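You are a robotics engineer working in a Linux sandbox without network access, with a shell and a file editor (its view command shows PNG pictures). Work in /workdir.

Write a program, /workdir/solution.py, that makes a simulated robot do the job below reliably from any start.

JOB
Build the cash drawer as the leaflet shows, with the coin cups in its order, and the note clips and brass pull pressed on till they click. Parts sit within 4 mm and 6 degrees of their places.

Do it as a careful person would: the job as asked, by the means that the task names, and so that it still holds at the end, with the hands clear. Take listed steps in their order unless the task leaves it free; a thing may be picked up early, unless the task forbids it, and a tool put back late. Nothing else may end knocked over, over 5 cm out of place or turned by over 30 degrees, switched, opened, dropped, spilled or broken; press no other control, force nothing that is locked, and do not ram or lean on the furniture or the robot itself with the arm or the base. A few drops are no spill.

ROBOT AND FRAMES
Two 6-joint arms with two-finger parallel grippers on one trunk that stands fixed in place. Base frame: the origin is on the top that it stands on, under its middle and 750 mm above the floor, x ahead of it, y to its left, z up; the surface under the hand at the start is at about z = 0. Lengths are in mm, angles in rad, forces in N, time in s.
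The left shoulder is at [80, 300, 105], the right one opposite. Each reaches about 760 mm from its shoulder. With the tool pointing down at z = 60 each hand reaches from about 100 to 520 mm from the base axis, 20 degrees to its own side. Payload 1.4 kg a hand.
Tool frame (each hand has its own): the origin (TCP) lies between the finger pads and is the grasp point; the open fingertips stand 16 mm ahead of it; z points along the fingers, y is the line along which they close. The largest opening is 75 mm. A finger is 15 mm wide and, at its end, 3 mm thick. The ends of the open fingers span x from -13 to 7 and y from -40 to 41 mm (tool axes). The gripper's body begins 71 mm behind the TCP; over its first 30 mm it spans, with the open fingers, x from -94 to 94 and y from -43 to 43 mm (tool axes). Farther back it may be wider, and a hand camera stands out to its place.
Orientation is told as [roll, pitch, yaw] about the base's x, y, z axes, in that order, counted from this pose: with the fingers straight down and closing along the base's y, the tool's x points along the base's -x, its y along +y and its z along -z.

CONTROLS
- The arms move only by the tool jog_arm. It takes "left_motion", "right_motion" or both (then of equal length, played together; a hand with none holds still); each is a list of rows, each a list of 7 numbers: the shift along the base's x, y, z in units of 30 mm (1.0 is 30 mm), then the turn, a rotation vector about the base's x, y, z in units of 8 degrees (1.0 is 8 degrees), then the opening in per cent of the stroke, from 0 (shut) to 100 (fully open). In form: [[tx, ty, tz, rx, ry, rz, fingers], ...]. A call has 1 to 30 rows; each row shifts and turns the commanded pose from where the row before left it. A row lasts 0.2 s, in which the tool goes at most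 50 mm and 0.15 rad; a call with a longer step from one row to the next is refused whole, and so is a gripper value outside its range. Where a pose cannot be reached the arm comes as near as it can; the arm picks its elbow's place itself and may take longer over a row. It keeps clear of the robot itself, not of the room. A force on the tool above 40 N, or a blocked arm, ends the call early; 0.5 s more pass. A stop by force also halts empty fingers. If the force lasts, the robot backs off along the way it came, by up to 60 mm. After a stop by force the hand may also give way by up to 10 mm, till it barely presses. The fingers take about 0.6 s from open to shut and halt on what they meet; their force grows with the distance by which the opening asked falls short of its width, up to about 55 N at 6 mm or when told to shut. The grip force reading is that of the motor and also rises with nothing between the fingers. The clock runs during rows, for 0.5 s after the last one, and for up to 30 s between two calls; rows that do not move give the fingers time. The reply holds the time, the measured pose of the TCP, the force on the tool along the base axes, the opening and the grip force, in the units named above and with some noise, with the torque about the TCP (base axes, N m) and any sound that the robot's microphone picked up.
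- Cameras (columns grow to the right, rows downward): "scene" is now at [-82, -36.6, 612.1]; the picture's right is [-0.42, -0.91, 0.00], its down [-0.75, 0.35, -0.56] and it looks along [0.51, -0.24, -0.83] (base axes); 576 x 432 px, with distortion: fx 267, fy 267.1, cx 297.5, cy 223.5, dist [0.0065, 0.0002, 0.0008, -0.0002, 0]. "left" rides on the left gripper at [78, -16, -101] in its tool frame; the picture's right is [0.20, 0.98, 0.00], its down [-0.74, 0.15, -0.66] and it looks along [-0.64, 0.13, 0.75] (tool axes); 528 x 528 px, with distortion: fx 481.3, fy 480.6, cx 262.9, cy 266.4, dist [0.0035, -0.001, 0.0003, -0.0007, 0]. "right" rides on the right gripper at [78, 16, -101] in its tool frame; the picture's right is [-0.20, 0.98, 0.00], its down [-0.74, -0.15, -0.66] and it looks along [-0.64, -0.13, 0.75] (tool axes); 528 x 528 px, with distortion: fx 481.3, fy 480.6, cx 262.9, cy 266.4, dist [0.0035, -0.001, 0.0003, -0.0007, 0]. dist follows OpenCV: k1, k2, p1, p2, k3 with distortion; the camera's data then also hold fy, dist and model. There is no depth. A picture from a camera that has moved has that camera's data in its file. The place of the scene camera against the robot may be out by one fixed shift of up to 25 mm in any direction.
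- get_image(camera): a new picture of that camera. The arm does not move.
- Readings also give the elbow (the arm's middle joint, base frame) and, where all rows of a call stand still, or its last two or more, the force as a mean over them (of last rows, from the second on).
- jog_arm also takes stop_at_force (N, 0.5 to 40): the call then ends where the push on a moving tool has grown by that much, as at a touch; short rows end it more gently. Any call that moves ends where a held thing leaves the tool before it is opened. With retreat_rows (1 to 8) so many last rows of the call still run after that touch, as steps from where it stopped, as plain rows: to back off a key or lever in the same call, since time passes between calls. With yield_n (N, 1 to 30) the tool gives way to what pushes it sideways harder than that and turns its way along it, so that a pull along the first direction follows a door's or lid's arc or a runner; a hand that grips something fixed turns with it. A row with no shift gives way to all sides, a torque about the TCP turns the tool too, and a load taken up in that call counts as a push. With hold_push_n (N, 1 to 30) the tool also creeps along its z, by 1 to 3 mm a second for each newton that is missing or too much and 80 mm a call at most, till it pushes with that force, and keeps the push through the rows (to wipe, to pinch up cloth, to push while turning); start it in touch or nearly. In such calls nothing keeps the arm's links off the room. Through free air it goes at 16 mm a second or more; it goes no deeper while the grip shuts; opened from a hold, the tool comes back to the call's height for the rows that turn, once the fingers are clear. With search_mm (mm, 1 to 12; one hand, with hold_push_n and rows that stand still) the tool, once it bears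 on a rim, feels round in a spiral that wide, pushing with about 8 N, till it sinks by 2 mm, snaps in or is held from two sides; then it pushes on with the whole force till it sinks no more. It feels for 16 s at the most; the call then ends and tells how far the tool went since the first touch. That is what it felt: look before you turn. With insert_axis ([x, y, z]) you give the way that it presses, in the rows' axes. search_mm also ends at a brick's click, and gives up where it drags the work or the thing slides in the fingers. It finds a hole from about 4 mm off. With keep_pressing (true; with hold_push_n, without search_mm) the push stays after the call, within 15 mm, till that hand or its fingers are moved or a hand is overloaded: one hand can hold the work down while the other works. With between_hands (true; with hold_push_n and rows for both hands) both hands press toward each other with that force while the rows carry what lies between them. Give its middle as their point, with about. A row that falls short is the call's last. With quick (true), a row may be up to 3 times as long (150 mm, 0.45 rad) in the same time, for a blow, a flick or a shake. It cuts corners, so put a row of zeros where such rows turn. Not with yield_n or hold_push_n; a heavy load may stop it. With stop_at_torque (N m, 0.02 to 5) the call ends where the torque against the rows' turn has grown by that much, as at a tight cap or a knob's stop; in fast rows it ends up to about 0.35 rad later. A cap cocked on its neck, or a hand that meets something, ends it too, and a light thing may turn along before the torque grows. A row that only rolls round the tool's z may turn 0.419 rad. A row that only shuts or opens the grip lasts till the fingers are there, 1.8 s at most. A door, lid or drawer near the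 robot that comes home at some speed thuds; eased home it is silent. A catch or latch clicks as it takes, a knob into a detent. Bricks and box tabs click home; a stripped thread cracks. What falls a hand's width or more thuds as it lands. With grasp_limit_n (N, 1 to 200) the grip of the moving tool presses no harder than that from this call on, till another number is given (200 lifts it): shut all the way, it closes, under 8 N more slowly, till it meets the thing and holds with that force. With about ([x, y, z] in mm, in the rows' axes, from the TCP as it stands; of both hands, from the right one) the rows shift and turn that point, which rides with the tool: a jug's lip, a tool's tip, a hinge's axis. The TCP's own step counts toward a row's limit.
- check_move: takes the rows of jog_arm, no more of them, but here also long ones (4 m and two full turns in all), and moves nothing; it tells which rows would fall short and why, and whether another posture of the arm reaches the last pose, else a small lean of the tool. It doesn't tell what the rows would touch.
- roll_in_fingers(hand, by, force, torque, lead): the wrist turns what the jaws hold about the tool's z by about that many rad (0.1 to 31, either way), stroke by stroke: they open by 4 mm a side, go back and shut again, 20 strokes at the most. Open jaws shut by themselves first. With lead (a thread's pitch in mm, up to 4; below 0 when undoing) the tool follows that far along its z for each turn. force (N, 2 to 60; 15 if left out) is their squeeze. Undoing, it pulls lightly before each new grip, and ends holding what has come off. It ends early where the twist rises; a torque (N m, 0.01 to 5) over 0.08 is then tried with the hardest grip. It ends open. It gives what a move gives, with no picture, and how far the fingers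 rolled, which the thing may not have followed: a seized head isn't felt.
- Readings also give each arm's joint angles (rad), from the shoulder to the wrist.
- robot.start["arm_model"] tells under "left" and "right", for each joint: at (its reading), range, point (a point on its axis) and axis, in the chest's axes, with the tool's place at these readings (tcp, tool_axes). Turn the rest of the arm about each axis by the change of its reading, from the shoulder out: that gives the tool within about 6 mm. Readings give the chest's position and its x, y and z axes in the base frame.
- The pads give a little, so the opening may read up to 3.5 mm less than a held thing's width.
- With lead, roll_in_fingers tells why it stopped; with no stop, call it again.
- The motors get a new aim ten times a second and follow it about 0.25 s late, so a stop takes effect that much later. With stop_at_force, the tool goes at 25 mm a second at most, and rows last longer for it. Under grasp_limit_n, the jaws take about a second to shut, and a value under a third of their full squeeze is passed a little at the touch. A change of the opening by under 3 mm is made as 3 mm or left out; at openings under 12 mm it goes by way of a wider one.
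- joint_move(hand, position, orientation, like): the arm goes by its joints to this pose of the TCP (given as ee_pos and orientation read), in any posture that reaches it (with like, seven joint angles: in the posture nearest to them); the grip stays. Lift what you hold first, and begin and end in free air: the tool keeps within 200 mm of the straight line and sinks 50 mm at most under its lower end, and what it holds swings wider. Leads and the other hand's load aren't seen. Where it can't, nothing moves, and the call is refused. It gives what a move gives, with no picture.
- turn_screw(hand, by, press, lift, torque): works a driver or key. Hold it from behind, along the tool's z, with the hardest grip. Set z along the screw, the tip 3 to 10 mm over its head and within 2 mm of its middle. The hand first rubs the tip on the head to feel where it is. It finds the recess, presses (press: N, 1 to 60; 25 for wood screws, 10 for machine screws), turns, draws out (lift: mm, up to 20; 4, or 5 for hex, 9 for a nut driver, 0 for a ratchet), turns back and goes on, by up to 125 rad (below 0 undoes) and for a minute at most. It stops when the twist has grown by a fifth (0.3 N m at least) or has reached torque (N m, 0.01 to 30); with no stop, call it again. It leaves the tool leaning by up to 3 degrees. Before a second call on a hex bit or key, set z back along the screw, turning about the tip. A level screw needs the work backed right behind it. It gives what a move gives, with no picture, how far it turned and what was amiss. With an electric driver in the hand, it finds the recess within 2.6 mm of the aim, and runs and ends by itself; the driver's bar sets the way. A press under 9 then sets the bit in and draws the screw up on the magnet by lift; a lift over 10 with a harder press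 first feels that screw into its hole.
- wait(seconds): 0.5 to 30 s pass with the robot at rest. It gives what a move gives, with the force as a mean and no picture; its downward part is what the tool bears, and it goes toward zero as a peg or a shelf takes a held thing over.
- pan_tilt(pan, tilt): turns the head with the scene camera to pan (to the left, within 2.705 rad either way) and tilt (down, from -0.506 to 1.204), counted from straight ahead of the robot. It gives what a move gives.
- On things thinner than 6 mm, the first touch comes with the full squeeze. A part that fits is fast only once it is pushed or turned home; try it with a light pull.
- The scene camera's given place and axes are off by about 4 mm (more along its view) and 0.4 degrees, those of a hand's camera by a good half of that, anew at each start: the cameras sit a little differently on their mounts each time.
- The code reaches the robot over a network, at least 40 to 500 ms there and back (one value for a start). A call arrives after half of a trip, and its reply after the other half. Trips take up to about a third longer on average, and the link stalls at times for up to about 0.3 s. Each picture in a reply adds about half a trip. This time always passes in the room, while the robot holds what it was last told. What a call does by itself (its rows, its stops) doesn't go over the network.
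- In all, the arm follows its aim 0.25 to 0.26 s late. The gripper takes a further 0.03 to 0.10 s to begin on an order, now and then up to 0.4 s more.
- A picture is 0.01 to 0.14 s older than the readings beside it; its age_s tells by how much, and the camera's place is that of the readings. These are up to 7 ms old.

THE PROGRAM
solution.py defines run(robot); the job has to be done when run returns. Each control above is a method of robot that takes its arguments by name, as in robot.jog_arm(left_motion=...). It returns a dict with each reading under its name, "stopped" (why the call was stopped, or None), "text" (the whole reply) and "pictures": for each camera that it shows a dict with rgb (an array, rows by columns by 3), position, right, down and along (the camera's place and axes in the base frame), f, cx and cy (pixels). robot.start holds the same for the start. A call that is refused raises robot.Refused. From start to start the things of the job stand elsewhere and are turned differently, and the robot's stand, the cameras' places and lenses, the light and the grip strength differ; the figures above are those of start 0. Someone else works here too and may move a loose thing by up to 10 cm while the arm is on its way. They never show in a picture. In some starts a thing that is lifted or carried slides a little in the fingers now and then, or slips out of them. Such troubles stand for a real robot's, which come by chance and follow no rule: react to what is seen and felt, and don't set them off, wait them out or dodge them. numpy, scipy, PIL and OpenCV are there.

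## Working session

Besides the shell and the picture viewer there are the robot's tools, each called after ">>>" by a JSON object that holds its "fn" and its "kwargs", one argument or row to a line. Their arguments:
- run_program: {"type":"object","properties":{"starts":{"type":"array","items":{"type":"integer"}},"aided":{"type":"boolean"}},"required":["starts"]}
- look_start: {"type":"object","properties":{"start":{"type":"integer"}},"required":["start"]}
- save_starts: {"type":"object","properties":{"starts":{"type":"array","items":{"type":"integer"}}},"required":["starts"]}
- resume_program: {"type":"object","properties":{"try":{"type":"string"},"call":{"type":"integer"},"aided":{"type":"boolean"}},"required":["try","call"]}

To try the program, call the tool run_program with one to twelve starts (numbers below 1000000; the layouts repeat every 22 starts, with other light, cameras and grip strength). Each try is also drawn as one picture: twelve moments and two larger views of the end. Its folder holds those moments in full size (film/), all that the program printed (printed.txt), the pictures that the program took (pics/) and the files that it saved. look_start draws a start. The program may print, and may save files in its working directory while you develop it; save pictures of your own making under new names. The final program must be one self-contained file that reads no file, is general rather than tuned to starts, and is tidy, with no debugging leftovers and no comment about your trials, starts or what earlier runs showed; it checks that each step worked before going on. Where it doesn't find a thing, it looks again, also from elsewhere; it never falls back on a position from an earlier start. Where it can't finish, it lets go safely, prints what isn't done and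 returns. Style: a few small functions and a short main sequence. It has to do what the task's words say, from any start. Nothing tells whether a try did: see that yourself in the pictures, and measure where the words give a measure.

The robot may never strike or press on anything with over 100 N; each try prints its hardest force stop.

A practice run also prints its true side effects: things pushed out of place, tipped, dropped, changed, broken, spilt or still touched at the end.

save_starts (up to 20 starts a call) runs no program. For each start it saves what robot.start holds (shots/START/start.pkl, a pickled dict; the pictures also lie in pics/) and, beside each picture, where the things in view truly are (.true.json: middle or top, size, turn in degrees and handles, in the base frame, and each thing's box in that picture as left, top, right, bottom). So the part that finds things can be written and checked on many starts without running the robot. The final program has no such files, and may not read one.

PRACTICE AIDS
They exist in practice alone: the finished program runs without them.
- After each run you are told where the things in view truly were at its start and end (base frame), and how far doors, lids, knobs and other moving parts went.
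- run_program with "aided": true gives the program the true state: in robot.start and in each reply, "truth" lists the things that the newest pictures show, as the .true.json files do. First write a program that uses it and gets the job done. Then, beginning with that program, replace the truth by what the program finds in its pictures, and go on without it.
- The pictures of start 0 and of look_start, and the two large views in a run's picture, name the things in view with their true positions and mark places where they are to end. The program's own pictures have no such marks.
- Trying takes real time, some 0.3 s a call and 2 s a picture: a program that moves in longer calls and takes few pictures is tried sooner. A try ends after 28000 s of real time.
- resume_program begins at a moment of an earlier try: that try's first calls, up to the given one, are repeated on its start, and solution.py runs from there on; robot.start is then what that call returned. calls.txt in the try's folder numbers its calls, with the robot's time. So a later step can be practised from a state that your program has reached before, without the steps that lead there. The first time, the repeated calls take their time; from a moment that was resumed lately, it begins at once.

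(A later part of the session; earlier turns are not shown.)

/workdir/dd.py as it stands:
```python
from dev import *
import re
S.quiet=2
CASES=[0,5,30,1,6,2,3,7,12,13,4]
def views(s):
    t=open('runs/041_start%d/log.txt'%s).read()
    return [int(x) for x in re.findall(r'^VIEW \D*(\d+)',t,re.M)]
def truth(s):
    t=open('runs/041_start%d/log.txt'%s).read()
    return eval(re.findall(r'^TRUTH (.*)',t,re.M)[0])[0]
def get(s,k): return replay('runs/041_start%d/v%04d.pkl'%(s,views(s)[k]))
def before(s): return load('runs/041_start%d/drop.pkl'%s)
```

>>> {"fn": "run_program", "kwargs": {
  "starts": [2,24,46,68,90,112,134,156,178]
}}

```text
start 2: the program ran to its end; ended at 192 s after 62 calls; force stops 0; side effects: none; picture: runs/051_start2/film.png
truly, at the start (base frame, mm): notched cross rail middle [296.0, -510.0, 23.0], turned -90.0 degrees; drawer divider middle [220.0, -510.0, 29.0], turned -90.0 degrees; drawer divider middle [258.0, -510.0, 29.0], turned -90.0 degrees; grooved back board middle [338.0, -510.0, 32.0], turned -90.0 degrees; oak drawer front middle [390.0, -510.0, 41.0], turned -90.0 degrees; coin cup middle [114.0, 41.0, 27.0], turned 51.0 degrees; coin cup middle [181.0, 185.0, 27.0], turned 17.0 degrees; coin cup middle [-13.0, 106.0, 27.0], turned -19.0 degrees; coin cup middle [69.0, -122.0, 27.0], turned -69.0 degrees; coin cup middle [282.0, 151.0, 27.0], turned -31.0 degrees; coin cup middle [240.0, 68.0, 27.0], turned -87.0 degrees; note clip middle [376.0, 200.0, 34.0], turned -90.0 degrees; note clip middle [376.0, 150.0, 34.0], turned -90.0 degrees; note clip middle [349.0, 34.0, 13.0], turned 72.0 degrees; brass edge pull middle [287.0, 258.0, 9.0], turned 177.0 degrees; yellow plug middle [290.0, 330.0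, 7.0], turned -93.0 degrees
truly, at the end (base frame, mm): notched cross rail middle [296.0, -510.0, 23.0], turned -90.0 degrees; drawer divider middle [220.0, -510.0, 29.0], turned -90.0 degrees; drawer divider middle [258.0, -510.0, 29.0], turned -90.0 degrees; grooved back board middle [338.0, -510.0, 32.0], turned -90.0 degrees; oak drawer front middle [390.0, -510.0, 41.0], turned -90.0 degrees; coin cup middle [114.0, 41.0, 27.0], turned 51.0 degrees; coin cup middle [181.0, 185.0, 27.0], turned 17.0 degrees; coin cup middle [-13.0, 106.0, 27.0], turned -19.0 degrees; coin cup middle [69.0, -122.0, 27.0], turned -69.0 degrees; coin cup middle [277.0, 181.0, 27.0], turned -30.0 degrees; coin cup middle [240.0, 68.0, 27.0], turned -87.0 degrees; note clip middle [376.0, 200.0, 34.0], turned -90.0 degrees; note clip middle [376.0, 150.0, 34.0], turned -90.0 degrees; note clip middle [348.0, 33.0, 13.0], turned 46.0 degrees; brass edge pull middle [287.0, 258.0, 9.0], turned 177.0 degrees; cash drawer case middle [289.0, -165.0, 30.0], turned -90.0 degrees
TIME UP
END t=191 calls=62 real=340 cpu=67 mem=243

start 24: the program ran to its end; ended at 176 s after 59 calls; force stops 0; side effects: none; picture: runs/051_start24/film.png
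truly, at the start (base frame, mm): notched cross rail middle [296.0, -510.0, 23.0], turned -90.0 degrees; drawer divider middle [220.0, -510.0, 29.0], turned -90.0 degrees; drawer divider middle [258.0, -510.0, 29.0], turned -90.0 degrees; grooved back board middle [338.0, -510.0, 32.0], turned -90.0 degrees; oak drawer front middle [390.0, -510.0, 41.0], turned -90.0 degrees; coin cup middle [114.0, 41.0, 27.0], turned 51.0 degrees; coin cup middle [181.0, 185.0, 27.0], turned 17.0 degrees; coin cup middle [-13.0, 106.0, 27.0], turned -19.0 degrees; coin cup middle [69.0, -122.0, 27.0], turned -69.0 degrees; coin cup middle [282.0, 151.0, 27.0], turned -31.0 degrees; coin cup middle [240.0, 68.0, 27.0], turned -87.0 degrees; note clip middle [376.0, 200.0, 34.0], turned -90.0 degrees; note clip middle [376.0, 150.0, 34.0], turned -90.0 degrees; note clip middle [349.0, 34.0, 13.0], turned 72.0 degrees; brass edge pull middle [287.0, 258.0, 9.0], turned 177.0 degrees; yellow plug middle [290.0, 330.0, 7.0], turned -93.0 degrees
truly, at the end (base frame, mm): notched cross rail middle [296.0, -510.0, 23.0], turned -90.0 degrees; drawer divider middle [220.0, -510.0, 29.0], turned -90.0 degrees; drawer divider middle [258.0, -510.0, 29.0], turned -90.0 degrees; grooved back board middle [338.0, -510.0, 32.0], turned -90.0 degrees; oak drawer front middle [390.0, -510.0, 41.0], turned -90.0 degrees; coin cup middle [114.0, 41.0, 27.0], turned 51.0 degrees; coin cup middle [181.0, 185.0, 27.0], turned 17.0 degrees; coin cup middle [-13.0, 106.0, 27.0], turned -19.0 degrees; coin cup middle [69.0, -122.0, 27.0], turned -69.0 degrees; coin cup middle [282.0, 151.0, 27.0], turned -31.0 degrees; coin cup middle [155.0, 97.0, 27.0], turned -85.0 degrees; note clip middle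 [376.0, 200.0, 34.0], turned -90.0 degrees; note clip middle [376.0, 150.0, 34.0], turned -90.0 degrees; note clip middle [296.0, 14.0, 8.0], turned 87.0 degrees; brass edge pull middle [287.0, 258.0, 9.0], turned 177.0 degrees; cash drawer case middle [289.0, -165.0, 30.0], turned -90.0 degrees
TIME UP
END t=176 calls=59 real=317 cpu=54 mem=244

start 46: the program ran to its end; ended at 152 s after 58 calls; force stops 0; side effects: till clip2 is still touched; picture: runs/051_start46/film.png
truly, at the start (base frame, mm): notched cross rail middle [296.0, -510.0, 23.0], turned -90.0 degrees; drawer divider middle [220.0, -510.0, 29.0], turned -90.0 degrees; drawer divider middle [258.0, -510.0, 29.0], turned -90.0 degrees; grooved back board middle [338.0, -510.0, 32.0], turned -90.0 degrees; oak drawer front middle [390.0, -510.0, 41.0], turned -90.0 degrees; coin cup middle [114.0, 41.0, 27.0], turned 51.0 degrees; coin cup middle [181.0, 185.0, 27.0], turned 17.0 degrees; coin cup middle [-13.0, 106.0, 27.0], turned -19.0 degrees; coin cup middle [69.0, -122.0, 27.0], turned -69.0 degrees; coin cup middle [282.0, 151.0, 27.0], turned -31.0 degrees; coin cup middle [240.0, 68.0, 27.0], turned -87.0 degrees; note clip middle [376.0, 200.0, 34.0], turned -90.0 degrees; note clip middle [376.0, 150.0, 34.0], turned -90.0 degrees; note clip middle [349.0, 34.0, 13.0], turned 72.0 degrees; brass edge pull middle [287.0, 258.0, 9.0], turned 177.0 degrees; yellow plug middle [290.0, 330.0, 7.0], turned -93.0 degrees
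truly, at the end (base frame, mm): notched cross rail middle [296.0, -510.0, 23.0], turned -90.0 degrees; drawer divider middle [220.0, -510.0, 29.0], turned -90.0 degrees; drawer divider middle [258.0, -510.0, 29.0], turned -90.0 degrees; grooved back board middle [338.0, -510.0, 32.0], turned -90.0 degrees; oak drawer front middle [390.0, -510.0, 41.0], turned -90.0 degrees; coin cup middle [114.0, 41.0, 27.0], turned 51.0 degrees; coin cup middle [181.0, 185.0, 27.0], turned 17.0 degrees; coin cup middle [-13.0, 106.0, 27.0], turned -19.0 degrees; coin cup middle [69.0, -122.0, 27.0], turned -69.0 degrees; coin cup middle [282.0, 151.0, 27.0], turned -31.0 degrees; coin cup middle [240.0, 68.0, 27.0], turned -87.0 degrees; note clip middle [376.0, 200.0, 34.0], turned -90.0 degrees; note clip middle [376.0, 150.0, 34.0], turned -90.0 degrees; note clip middle [327.0, 43.0, 66.0], turned -126.0 degrees; brass edge pull middle [287.0, 258.0, 9.0], turned 177.0 degrees; cash drawer case middle [289.0, -165.0, 30.0], turned -90.0 degrees
TIME UP
END t=151 calls=58 real=291 cpu=53 mem=243

start 68: the program ran to its end; ended at 155 s after 58 calls; force stops 0; side effects: till clip2 is still touched; picture: runs/051_start68/film.png
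truly, at the start (base frame, mm): notched cross rail middle [296.0, -510.0, 23.0], turned -90.0 degrees; drawer divider middle [220.0, -510.0, 29.0], turned -90.0 degrees; drawer divider middle [258.0, -510.0, 29.0], turned -90.0 degrees; grooved back board middle [338.0, -510.0, 32.0], turned -90.0 degrees; oak drawer front middle [390.0, -510.0, 41.0], turned -90.0 degrees; coin cup middle [114.0, 41.0, 27.0], turned 51.0 degrees; coin cup middle [181.0, 185.0, 27.0], turned 17.0 degrees; coin cup middle [-13.0, 106.0, 27.0], turned -19.0 degrees; coin cup middle [69.0, -122.0, 27.0], turned -69.0 degrees; coin cup middle [282.0, 151.0, 27.0], turned -31.0 degrees; coin cup middle [240.0, 68.0, 27.0], turned -87.0 degrees; note clip middle [376.0, 200.0, 34.0], turned -90.0 degrees; note clip middle [376.0, 150.0, 34.0], turned -90.0 degrees; note clip middle [349.0, 34.0, 13.0], turned 72.0 degrees; brass edge pull middle [287.0, 258.0, 9.0], turned 177.0 degrees; yellow plug middle [290.0, 330.0, 7.0], turned -93.0 degrees
truly, at the end (base frame, mm): notched cross rail middle [296.0, -510.0, 23.0], turned -90.0 degrees; drawer divider middle [220.0, -510.0, 29.0], turned -90.0 degrees; drawer divider middle [258.0, -510.0, 29.0], turned -90.0 degrees; grooved back board middle [338.0, -510.0, 32.0], turned -90.0 degrees; oak drawer front middle [390.0, -510.0, 41.0], turned -90.0 degrees; coin cup middle [114.0, 41.0, 27.0], turned 51.0 degrees; coin cup middle [181.0, 185.0, 27.0], turned 17.0 degrees; coin cup middle [-13.0, 106.0, 27.0], turned -19.0 degrees; coin cup middle [69.0, -122.0, 27.0], turned -69.0 degrees; coin cup middle [282.0, 151.0, 27.0], turned -31.0 degrees; coin cup middle [240.0, 68.0, 27.0], turned -87.0 degrees; note clip middle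 [376.0, 200.0, 34.0], turned -90.0 degrees; note clip middle [376.0, 150.0, 34.0], turned -90.0 degrees; note clip middle [343.0, 35.0, 78.0], turned 163.0 degrees; brass edge pull middle [287.0, 258.0, 9.0], turned 177.0 degrees; cash drawer case middle [289.0, -165.0, 30.0], turned -90.0 degrees
TIME UP
END t=155 calls=58 real=283 cpu=53 mem=249

start 90: the program ran to its end; ended at 173 s after 58 calls; force stops 0; side effects: none; picture: runs/051_start90/film.png
truly, at the start (base frame, mm): notched cross rail middle [296.0, -510.0, 23.0], turned -90.0 degrees; drawer divider middle [220.0, -510.0, 29.0], turned -90.0 degrees; drawer divider middle [258.0, -510.0, 29.0], turned -90.0 degrees; grooved back board middle [338.0, -510.0, 32.0], turned -90.0 degrees; oak drawer front middle [390.0, -510.0, 41.0], turned -90.0 degrees; coin cup middle [114.0, 41.0, 27.0], turned 51.0 degrees; coin cup middle [181.0, 185.0, 27.0], turned 17.0 degrees; coin cup middle [-13.0, 106.0, 27.0], turned -19.0 degrees; coin cup middle [69.0, -122.0, 27.0], turned -69.0 degrees; coin cup middle [282.0, 151.0, 27.0], turned -31.0 degrees; coin cup middle [240.0, 68.0, 27.0], turned -87.0 degrees; note clip middle [376.0, 200.0, 34.0], turned -90.0 degrees; note clip middle [376.0, 150.0, 34.0], turned -90.0 degrees; note clip middle [349.0, 34.0, 13.0], turned 72.0 degrees; brass edge pull middle [287.0, 258.0, 9.0], turned 177.0 degrees; yellow plug middle [290.0, 330.0, 7.0], turned -93.0 degrees
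truly, at the end (base frame, mm): notched cross rail middle [296.0, -510.0, 23.0], turned -90.0 degrees; drawer divider middle [220.0, -510.0, 29.0], turned -90.0 degrees; drawer divider middle [258.0, -510.0, 29.0], turned -90.0 degrees; grooved back board middle [338.0, -510.0, 32.0], turned -90.0 degrees; oak drawer front middle [390.0, -510.0, 41.0], turned -90.0 degrees; coin cup middle [114.0, 41.0, 27.0], turned 51.0 degrees; coin cup middle [181.0, 185.0, 27.0], turned 17.0 degrees; coin cup middle [-13.0, 106.0, 27.0], turned -19.0 degrees; coin cup middle [69.0, -122.0, 27.0], turned -69.0 degrees; coin cup middle [282.0, 151.0, 27.0], turned -31.0 degrees; coin cup middle [240.0, 68.0, 27.0], turned -87.0 degrees; note clip middle [376.0, 200.0, 34.0], turned -90.0 degrees; note clip middle [376.0, 150.0, 34.0], turned -90.0 degrees; note clip middle [356.0, 39.0, 22.0], turned -89.0 degrees; brass edge pull middle [287.0, 258.0, 9.0], turned 177.0 degrees; cash drawer case middle [289.0, -165.0, 30.0], turned -90.0 degrees
TIME UP
END t=172 calls=58 real=295 cpu=53 mem=241

start 112: the program ran to its end; ended at 156 s after 58 calls; force stops 1, the hardest at 57 N; side effects: till clip2 is still touched; picture: runs/051_start112/film.png
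truly, at the start (base frame, mm): notched cross rail middle [296.0, -510.0, 23.0], turned -90.0 degrees; drawer divider middle [220.0, -510.0, 29.0], turned -90.0 degrees; drawer divider middle [258.0, -510.0, 29.0], turned -90.0 degrees; grooved back board middle [338.0, -510.0, 32.0], turned -90.0 degrees; oak drawer front middle [390.0, -510.0, 41.0], turned -90.0 degrees; coin cup middle [114.0, 41.0, 27.0], turned 51.0 degrees; coin cup middle [181.0, 185.0, 27.0], turned 17.0 degrees; coin cup middle [-13.0, 106.0, 27.0], turned -19.0 degrees; coin cup middle [69.0, -122.0, 27.0], turned -69.0 degrees; coin cup middle [282.0, 151.0, 27.0], turned -31.0 degrees; coin cup middle [240.0, 68.0, 27.0], turned -87.0 degrees; note clip middle [376.0, 200.0, 34.0], turned -90.0 degrees; note clip middle [376.0, 150.0, 34.0], turned -90.0 degrees; note clip middle [349.0, 34.0, 13.0], turned 72.0 degrees; brass edge pull middle [287.0, 258.0, 9.0], turned 177.0 degrees; yellow plug middle [290.0, 330.0, 7.0], turned -93.0 degrees
truly, at the end (base frame, mm): notched cross rail middle [296.0, -510.0, 23.0], turned -90.0 degrees; drawer divider middle [220.0, -510.0, 29.0], turned -90.0 degrees; drawer divider middle [258.0, -510.0, 29.0], turned -90.0 degrees; grooved back board middle [338.0, -510.0, 32.0], turned -90.0 degrees; oak drawer front middle [390.0, -510.0, 41.0], turned -90.0 degrees; coin cup middle [114.0, 41.0, 27.0], turned 51.0 degrees; coin cup middle [181.0, 185.0, 27.0], turned 17.0 degrees; coin cup middle [-13.0, 106.0, 27.0], turned -19.0 degrees; coin cup middle [69.0, -122.0, 27.0], turned -69.0 degrees; coin cup middle [282.0, 151.0, 27.0], turned -31.0 degrees; coin cup middle [240.0, 68.0, 27.0], turned -87.0 degrees; note clip middle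 [376.0, 200.0, 34.0], turned -90.0 degrees; note clip middle [376.0, 150.0, 34.0], turned -90.0 degrees; note clip middle [380.0, 27.0, 23.0], turned 4.0 degrees; brass edge pull middle [287.0, 258.0, 9.0], turned 177.0 degrees; cash drawer case middle [289.0, -165.0, 30.0], turned -90.0 degrees
TIME UP
END t=156 calls=58 real=263 cpu=51 mem=243

start 134: the program ran to its end; ended at 161 s after 59 calls; force stops 0; side effects: till clip2 is still touched; picture: runs/051_start134/film.png
truly, at the start (base frame, mm): notched cross rail middle [296.0, -510.0, 23.0], turned -90.0 degrees; drawer divider middle [220.0, -510.0, 29.0], turned -90.0 degrees; drawer divider middle [258.0, -510.0, 29.0], turned -90.0 degrees; grooved back board middle [338.0, -510.0, 32.0], turned -90.0 degrees; oak drawer front middle [390.0, -510.0, 41.0], turned -90.0 degrees; coin cup middle [114.0, 41.0, 27.0], turned 51.0 degrees; coin cup middle [181.0, 185.0, 27.0], turned 17.0 degrees; coin cup middle [-13.0, 106.0, 27.0], turned -19.0 degrees; coin cup middle [69.0, -122.0, 27.0], turned -69.0 degrees; coin cup middle [282.0, 151.0, 27.0], turned -31.0 degrees; coin cup middle [240.0, 68.0, 27.0], turned -87.0 degrees; note clip middle [376.0, 200.0, 34.0], turned -90.0 degrees; note clip middle [376.0, 150.0, 34.0], turned -90.0 degrees; note clip middle [349.0, 34.0, 13.0], turned 72.0 degrees; brass edge pull middle [287.0, 258.0, 9.0], turned 177.0 degrees; yellow plug middle [290.0, 330.0, 7.0], turned -93.0 degrees
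truly, at the end (base frame, mm): notched cross rail middle [296.0, -510.0, 23.0], turned -90.0 degrees; drawer divider middle [220.0, -510.0, 29.0], turned -90.0 degrees; drawer divider middle [258.0, -510.0, 29.0], turned -90.0 degrees; grooved back board middle [338.0, -510.0, 32.0], turned -90.0 degrees; oak drawer front middle [390.0, -510.0, 41.0], turned -90.0 degrees; coin cup middle [114.0, 41.0, 27.0], turned 51.0 degrees; coin cup middle [181.0, 185.0, 27.0], turned 17.0 degrees; coin cup middle [-13.0, 106.0, 27.0], turned -19.0 degrees; coin cup middle [69.0, -122.0, 27.0], turned -69.0 degrees; coin cup middle [282.0, 151.0, 27.0], turned -31.0 degrees; coin cup middle [240.0, 68.0, 27.0], turned -87.0 degrees; note clip middle [376.0, 200.0, 34.0], turned -90.0 degrees; note clip middle [376.0, 150.0, 34.0], turned -90.0 degrees; note clip middle [345.0, 41.0, 75.0], turned -113.0 degrees; brass edge pull middle [287.0, 258.0, 9.0], turned 177.0 degrees; cash drawer case middle [289.0, -165.0, 30.0], turned -90.0 degrees
TIME UP
END t=161 calls=59 real=302 cpu=55 mem=245

start 156: the program ran to its end; ended at 156 s after 60 calls; force stops 0; side effects: none; picture: runs/051_start156/film.png
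truly, at the start (base frame, mm): notched cross rail middle [296.0, -510.0, 23.0], turned -90.0 degrees; drawer divider middle [220.0, -510.0, 29.0], turned -90.0 degrees; drawer divider middle [258.0, -510.0, 29.0], turned -90.0 degrees; grooved back board middle [338.0, -510.0, 32.0], turned -90.0 degrees; oak drawer front middle [390.0, -510.0, 41.0], turned -90.0 degrees; coin cup middle [114.0, 41.0, 27.0], turned 51.0 degrees; coin cup middle [181.0, 185.0, 27.0], turned 17.0 degrees; coin cup middle [-13.0, 106.0, 27.0], turned -19.0 degrees; coin cup middle [69.0, -122.0, 27.0], turned -69.0 degrees; coin cup middle [282.0, 151.0, 27.0], turned -31.0 degrees; coin cup middle [240.0, 68.0, 27.0], turned -87.0 degrees; note clip middle [376.0, 200.0, 34.0], turned -90.0 degrees; note clip middle [376.0, 150.0, 34.0], turned -90.0 degrees; note clip middle [349.0, 34.0, 13.0], turned 72.0 degrees; brass edge pull middle [287.0, 258.0, 9.0], turned 177.0 degrees; yellow plug middle [290.0, 330.0, 7.0], turned -93.0 degrees
truly, at the end (base frame, mm): notched cross rail middle [296.0, -510.0, 23.0], turned -90.0 degrees; drawer divider middle [220.0, -510.0, 29.0], turned -90.0 degrees; drawer divider middle [258.0, -510.0, 29.0], turned -90.0 degrees; grooved back board middle [338.0, -510.0, 32.0], turned -90.0 degrees; oak drawer front middle [390.0, -510.0, 41.0], turned -90.0 degrees; coin cup middle [114.0, 41.0, 27.0], turned 51.0 degrees; coin cup middle [181.0, 185.0, 27.0], turned 17.0 degrees; coin cup middle [-13.0, 106.0, 27.0], turned -19.0 degrees; coin cup middle [69.0, -122.0, 27.0], turned -69.0 degrees; coin cup middle [282.0, 151.0, 27.0], turned -31.0 degrees; coin cup middle [162.0, 84.0, 27.0], turned -97.0 degrees; note clip middle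 [376.0, 200.0, 34.0], turned -90.0 degrees; note clip middle [376.0, 150.0, 34.0], turned -90.0 degrees; note clip middle [323.0, 73.0, 14.0], turned 175.0 degrees; brass edge pull middle [287.0, 258.0, 9.0], turned 177.0 degrees; cash drawer case middle [288.0, -165.0, 30.0], turned -90.0 degrees
TIME UP
END t=156 calls=60 real=308 cpu=54 mem=243

start 178: the program ran to its end; ended at 204 s after 64 calls; force stops 0; side effects: till clip2 is still touched; picture: runs/051_start178/film.png
truly, at the start (base frame, mm): notched cross rail middle [296.0, -510.0, 23.0], turned -90.0 degrees; drawer divider middle [220.0, -510.0, 29.0], turned -90.0 degrees; drawer divider middle [258.0, -510.0, 29.0], turned -90.0 degrees; grooved back board middle [338.0, -510.0, 32.0], turned -90.0 degrees; oak drawer front middle [390.0, -510.0, 41.0], turned -90.0 degrees; coin cup middle [114.0, 41.0, 27.0], turned 51.0 degrees; coin cup middle [181.0, 185.0, 27.0], turned 17.0 degrees; coin cup middle [-13.0, 106.0, 27.0], turned -19.0 degrees; coin cup middle [69.0, -122.0, 27.0], turned -69.0 degrees; coin cup middle [282.0, 151.0, 27.0], turned -31.0 degrees; coin cup middle [240.0, 68.0, 27.0], turned -87.0 degrees; note clip middle [376.0, 200.0, 34.0], turned -90.0 degrees; note clip middle [376.0, 150.0, 34.0], turned -90.0 degrees; note clip middle [349.0, 34.0, 13.0], turned 72.0 degrees; brass edge pull middle [287.0, 258.0, 9.0], turned 177.0 degrees; yellow plug middle [290.0, 330.0, 7.0], turned -93.0 degrees
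truly, at the end (base frame, mm): notched cross rail middle [296.0, -510.0, 23.0], turned -90.0 degrees; drawer divider middle [220.0, -510.0, 29.0], turned -90.0 degrees; drawer divider middle [258.0, -510.0, 29.0], turned -90.0 degrees; grooved back board middle [338.0, -510.0, 32.0], turned -90.0 degrees; oak drawer front middle [390.0, -510.0, 41.0], turned -90.0 degrees; coin cup middle [114.0, 41.0, 27.0], turned 51.0 degrees; coin cup middle [181.0, 185.0, 27.0], turned 17.0 degrees; coin cup middle [-13.0, 106.0, 27.0], turned -19.0 degrees; coin cup middle [69.0, -122.0, 27.0], turned -69.0 degrees; coin cup middle [282.0, 151.0, 27.0], turned -31.0 degrees; coin cup middle [240.0, 68.0, 27.0], turned -87.0 degrees; note clip middle [376.0, 200.0, 34.0], turned -90.0 degrees; note clip middle [376.0, 150.0, 34.0], turned -90.0 degrees; note clip middle [343.0, 43.0, 80.0], turned -157.0 degrees; brass edge pull middle [287.0, 258.0, 9.0], turned 177.0 degrees; cash drawer case middle [289.0, -165.0, 30.0], turned -90.0 degrees
TIME UP
END t=204 calls=64 real=338 cpu=77 mem=251
```

```bash
cd /workdir; for s in 2 68 134 24 90 156 46 112 178; do echo == $s; grep -v 'fit \|stops so far.*N$\|FOLLOW\|over \|CHECK\|^END\|TIME' runs/051_start$s/log.txt | cut -c1-160 | awk '/^CLIP/,0'; done
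```

```text
== 2
CLIP (-25.4 -129.3 12.7 | -90.09 0.05 -40.43)
GRASP 24 7.8 0.149701560698273 0.09956212023344212 0
 hold [60] width 6.6 (0.8 0.4 -0.8 | 0.10 0.00 -0.01)
F0 [-4.   2.9  1.4] (297.8 37.4 22.4 | -179.87 -0.24 -179.25)
   [61] heard: thud / stopped in row 2 (left hand): the held thing left the tool; the commanded pose is now the measured one
  AT rel [ 4.44 -2.92 70.19] F [0.3 0.8 0.9] 0.0
   in hand [62] (-0.8 0.0 0.8 | 0.00 -0.00 -0.00) off (13.3 276.6 23.6 | -90.33 -0.42 -40.16) 
RESULT 0 held (-0.8 0.0 0.8 | 0.00 -0.00 -0.00)
== 68
CLIP (-25.5 -129.7 12.5 | -90.15 0.14 -40.32)
GRASP 24 7.8 0.16263714986854688 0.20396344003571282 0
 hold [56] width 6.7 (0.5 0.8 1.7 | -0.13 -0.08 0.12)
F0 [-2.3  2.6  0.5] (300.7 34.9 19.4 | 179.92 -0.17 -179.76)
  AT rel [ 8.42 -1.55 65.74] F [ 1.7 -1.3  0.1] 2.8
   in hand [58] (-0.5 0.0 -1.7 | -0.00 0.08 -0.00) off (17.8 276.6 19.1 | -88.63 -0.55 -40.68) 
RESULT 0 held (-0.5 0.0 -1.7 | -0.00 0.08 -0.00)
== 134
CLIP (-25.5 -129.6 12.6 | -90.10 0.09 -40.33)
GRASP 24 7.8 0.20556780268146874 0.12975995854663278 0
 hold [57] width 6.6 (-0.2 -0.5 -1.1 | 0.12 -0.29 0.54)
F0 [-1.   0.9  2.8] (298.9 35.4 22.3 | -179.83 0.12 179.62)
  AT rel [ 9.25  2.89 63.29] F [ 0.4 -0.1 -0.2] 2.8
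   in hand [59] (0.2 0.0 1.1 | -0.00 0.29 -0.00) off (17.2 281.9 16.2 | -88.64 0.20 -40.35) 
RESULT 0 held (0.2 0.0 1.1 | -0.00 0.29 -0.00)
== 24
CLIP (-25.6 -129.6 12.6 | -90.15 0.15 -40.33)
GRASP 24 7.8 0.0953856681801576 0.21579047302476473 0
 hold [57] width 6.6 (-0.1 -0.4 -0.3 | 0.11 -0.21 0.05)
F0 [-1.8  0.9  3.4] (296.4 35.6 21.6 | -179.83 -0.07 -179.65)
   [58] heard: thud / stopped in row 2 (left hand): the held thing left the tool; the commanded pose is now the measured one
  AT rel [ -0.61  -1.62 141.24] F [ 1.1 -0.9  3.2] 0.0
   in hand [59] (0.1 0.0 0.3 | -0.00 0.21 -0.00) off (5.9 273.9 93.4 | -91.21 -0.48 -40.73) 
RESULT 1 held (0.1 0.0 0.3 | -0.00 0.21 -0.00)
== 90
CLIP (-25.4 -129.7 12.6 | -90.16 0.15 -40.39)
GRASP 24 7.8 0.05602882616624378 0.2194427318683545 0
 hold [56] width 6.6 (0.2 0.9 1.7 | 0.10 -0.03 0.00)
F0 [-1.4  1.   1.4] (300.4 35.8 19.8 | -179.85 -0.32 -179.28)
   [57] left hand out of reach, approached as far as the arm can: row 1 (row 1: joint 4 at its end (1 is at the shoulder); short by 10.0 mm and 0.0 rad) / heard
  AT rel [  3.52  -4.35 142.55] F [-0.5  0.3  1.3] 0.0
   in hand [58] (-0.2 0.0 -1.7 | -0.00 0.03 -0.00) off (10.7 274.1 96.9 | -90.02 -1.13 -40.58) 
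RESULT 1 held (-0.2 0.0 -1.7 | -0.00 0.03 -0.00)
== 156
CLIP (-25.4 -129.7 12.6 | -90.16 0.15 -40.40)
GRASP 24 7.8 0.04821483113226323 0.2245376179217937 0
 hold [58] width 6.7 (-0.6 -1.0 1.0 | 0.20 0.07 0.00)
F0 [ 0.  -0.6  3.9] (301.4 36.4 20.5 | -179.75 -0.37 -179.56)
   [59] left hand out of reach, approached as far as the arm can: row 1 (row 1: joint 4 at its end (1 is at the shoulder); short by 8.0 mm and 0.0 rad) / stoppe
  AT rel [ -6.44  -6.68 141.72] F [-1.5  0.4  0.5] 0.0
   in hand [60] (0.6 0.0 -1.0 | 0.00 -0.07 -0.00) off (0.0 267.3 94.2 | -91.68 -0.66 -41.44) 
RESULT 1 held (0.6 0.0 -1.0 | 0.00 -0.07 -0.00)
== 46
CLIP (-25.3 -129.6 12.5 | -90.15 0.14 -40.30)
GRASP 24 7.8 0.1936311973311617 0.204680487170018 0
 hold [56] width 7.2 (-0.6 -0.6 0.2 | 0.08 -0.05 0.34)
F0 [-1.1 -1.7  4.2] (301.5 33.9 20.9 | -179.89 -0.24 -179.83)
  AT rel [ 3.13  6.15 61.9 ] F [-0.5  1.3 -3.7] 3.2
   in hand [58] (0.6 0.0 -0.2 | -0.00 0.05 -0.00) off (12.3 284.4 10.1 | -89.41 2.24 -40.27) 
RESULT 2 held (0.6 0.0 -0.2 | -0.00 0.05 -0.00)
== 112
CLIP (-25.4 -129.7 12.6 | -90.15 0.12 -40.33)
GRASP 24 7.8 0.10322751638771376 0.19016815726741196 0
 hold [56] width 6.7 (0.3 -0.7 -0.1 | 0.30 -0.39 -0.09)
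F0 [-1.8  1.4  3.7] (297.4 36.1 21.6 | -179.66 0.16 -179.16)
   [57] heard: thud / stops so far: 1, the hardest at 57 N / stopped in row 3 (left hand): the force on the tool passed its limit at 57 N (the readings are from
  AT rel [22.25  3.   25.94] F [-5.7  3.1  2. ] 6.8
   in hand [58] (-0.3 -0.0 -0.2 | 0.16 1.15 -0.00) off (30.7 278.7 -14.7 | -87.99 -2.83 -40.40) 
RESULT 2 held (-0.3 -0.0 -0.2 | 0.16 1.15 -0.00)
== 178
CLIP (-25.5 -129.5 12.7 | -90.02 0.01 -40.48)
GRASP 24 7.8 0.20400469763167345 0.02585375312718407 0
 hold [62] width 6.6 (0.3 -0.5 -0.8 | 0.23 -0.23 -0.05)
F0 [-2.4  2.1  3.1] (299.6 37.9 22.3 | -179.80 -0.02 -179.48)
  AT rel [ 2.27  5.21 62.45] F [-1.   1.4 -3. ] 6.2
   in hand [64] (0.4 -0.1 1.2 | -0.04 1.24 0.02) off (9.0 284.7 10.6 | -89.27 3.04 -40.19) 
RESULT 2 held (0.4 -0.1 1.2 | -0.04 1.24 0.02)
```

```bash
cd /workdir; for r in runs/04[56]_start*; do echo "== $r: $(grep -E '^find (back|cross|divider|oak)|^FOUND (back|cross|divider|oak)|^ examine' $r/log.txt | awk '/^find/{n=0;on=1;next} /^ examine/{if(on)n++;next} /^FOUND/{printf "%s:%d ",$2,n; on=0}')"; done; cat x27.py | head -30
```

```text
== runs/045_start0: back:1 
== runs/045_start1: oak:6 cross:1 
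== runs/045_start12: divider:2 divider:1 divider:1 
== runs/045_start13: divider:1 
== runs/045_start2: divider:1 
== runs/045_start3: divider:1 divider:1 divider:1 divider:1 
== runs/045_start30: back:1 back:1 back:1 
== runs/045_start4: oak:1 
== runs/045_start5: back:1 
== runs/045_start6: cross:1 
== runs/045_start7: 
== runs/045_start8: divider:1 
== runs/046_start0: 
== runs/046_start3: 
from dd import *
# plan for the found boards
def plan(s):
    w,_=load('tmp/found%d.pkl'%s); p=w.boards[s%5]
    for a in w.arms: a.q=np.r_[PARKED,0]
    p.failed=[]
    c=picking_costs(w,p)[0]
    print('==',s,p.name,show(p.pose),'pick costs L %.1f R %.1f'%(c[0].min(),c[1].min()),'n',np.isfinite(c).sum(1),'fit',fitting_costs(w,p,p.goal).min(1))
    others=in_the_way(w,p) or hemming_in(w,p)
    if others: print('   first',[o.name for o in others])
    try:
        leg=sol.next_leg(w,p)
    except Trouble as e: print('   TROUBLE',e)
    return w,p
if __name__=='__main__':
    for s in list(map(int,sys.argv[1:])) or CASES: plan(s)
```

```bash
cd /workdir && ls && cat solution.py && wc -l src/*.py && cat hook.py | head -50
```

```text
__pycache__
ba.py
bfit.py
build.py
clip_hook.py
data.py
dd.py
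dev.py
drop2_hook.py
drop_hook.py
e.py
e1.py
e2.py
e3.py
ex.py
fake.py
fr.py
geo.py
hd.py
hook.py
kin.py
lag.py
lg.sh
mfit.py
mon.sh
mont.py
ms.py
old
ortho.py
ov.py
pics
probe_hook.py
runs
rv.py
shots
sol.py
solution.py
src
st.py
st2.py
start0
stop_hook.py
sub.py
t1.py
t10.py
t11.py
t12.py
t2.py
t3.py
t4.py
t5.py
t6.py
t7.py
t8.py
t9.py
tmp
vis.py
why.py
x1.py
x10.py
x11.py
x12.py
x13.py
x14.py
x15.py
x16.py
x17.py
x18.py
x19.py
x2.py
x20.py
x21.py
x22.py
x23.py
x24.py
x25.py
x26.py
x27.py
x28.py
x29.py
x3.py
x30.py
x31.py
x32.py
x33.py
x34.py
x35.py
x36.py
x4.py
x5.py
x6.py
x7.py
x8.py
x9.py
z.py
import sys; sys.path.insert(0,'/workdir')
from dev import main as run
   145 src/a_geometry.py
   188 src/b_parts.py
   308 src/c_arm.py
   254 src/d_vision.py
   204 src/e_world.py
   418 src/f_finding.py
   247 src/g_planning.py
   280 src/h_handling.py
   110 src/i_main.py
  2154 total
START=int(os.getcwd().split('start')[1].split('_')[0]); V=START//22
def ready(world):
    for arm in world.arms: arm.line(pose(-60,0,110)@arm.pose,30,free=True)
    find_station(world)
    for arm in world.arms[::-1]: calibrate(world,arm)
    world.pull.known=False
    clip=world.clips[2]; clip.known=False
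    for c in world.clips[:2]: c.sure=True
    for c in world.cups[4],world.cups[2]: find(world,c)
    assert examine(world,clip,apply(world.holder.pose,[[-70,-118,15]])[0],[]); clip.sure=True
    print('CLIP',show(inv(world.holder.pose)@clip.pose))
    costs,sk=picking_costs(world,clip); k=costs[0].argmin(); g=CLIP.grasps[k]; arm=world.arms[0]
    print('GRASP',k,g.width,costs[0,k],tilt(clip.pose@g.pose),sk[0,k]); assert costs[0,k]<9
    grab(world,arm,clip,g,SKEWS[sk[0,k]]); checkpoint(world,'held'); print('F0',arm.force,show(arm.pose))
    d=np.diff(apply(clip.pose,[[-21.1,0,7.3],[-81.7,0,-46.1]]),axis=0)[0]; d[2]=0; d/=norm(d); up=np.array([0,0,1.])
    T=arm.pose; bend=apply(clip.pose,[[-21.1,0,7.3]])[0]
    def go(X,v):
        try: arm.line(X,v)
        finally: print('  AT',at(world),'want',X[:3,3]-T[:3,3],'rel',arm.pose[:3,3]-T[:3,3],'F',arm.force,arm.width)
    def turn(a): return pose(*bend)@from_twist(np.r_[0,0,0,np.cross(d,up)*np.radians(a)])@pose(*-bend)
    try:
        def rows(zs,**k):
            r=world.robot.jog_arm(left_motion=[[0,0,z/30,0,0,0,0] for z in zs],**k); arm.read(r); arm.command=arm.q; print('  AT rel',arm.pose[:3,3]-T[:3,3],'F',arm.force,arm.width)
        if V%3==0: rows([75,0],quick=True)
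        if V%3==1: rows([148,0],quick=True)
        if V%3==2: rows([48,30,0])
        look_at_load(world,arm); print('RESULT',V%3,'held',show(clip.local@g.pose))
    except Trouble as e:
        print('RESULT',V%3,'failed',str(e)[:60]); world.orient(world.snap(arm))
    raise TimeUp()
sol.get_ready=ready
```

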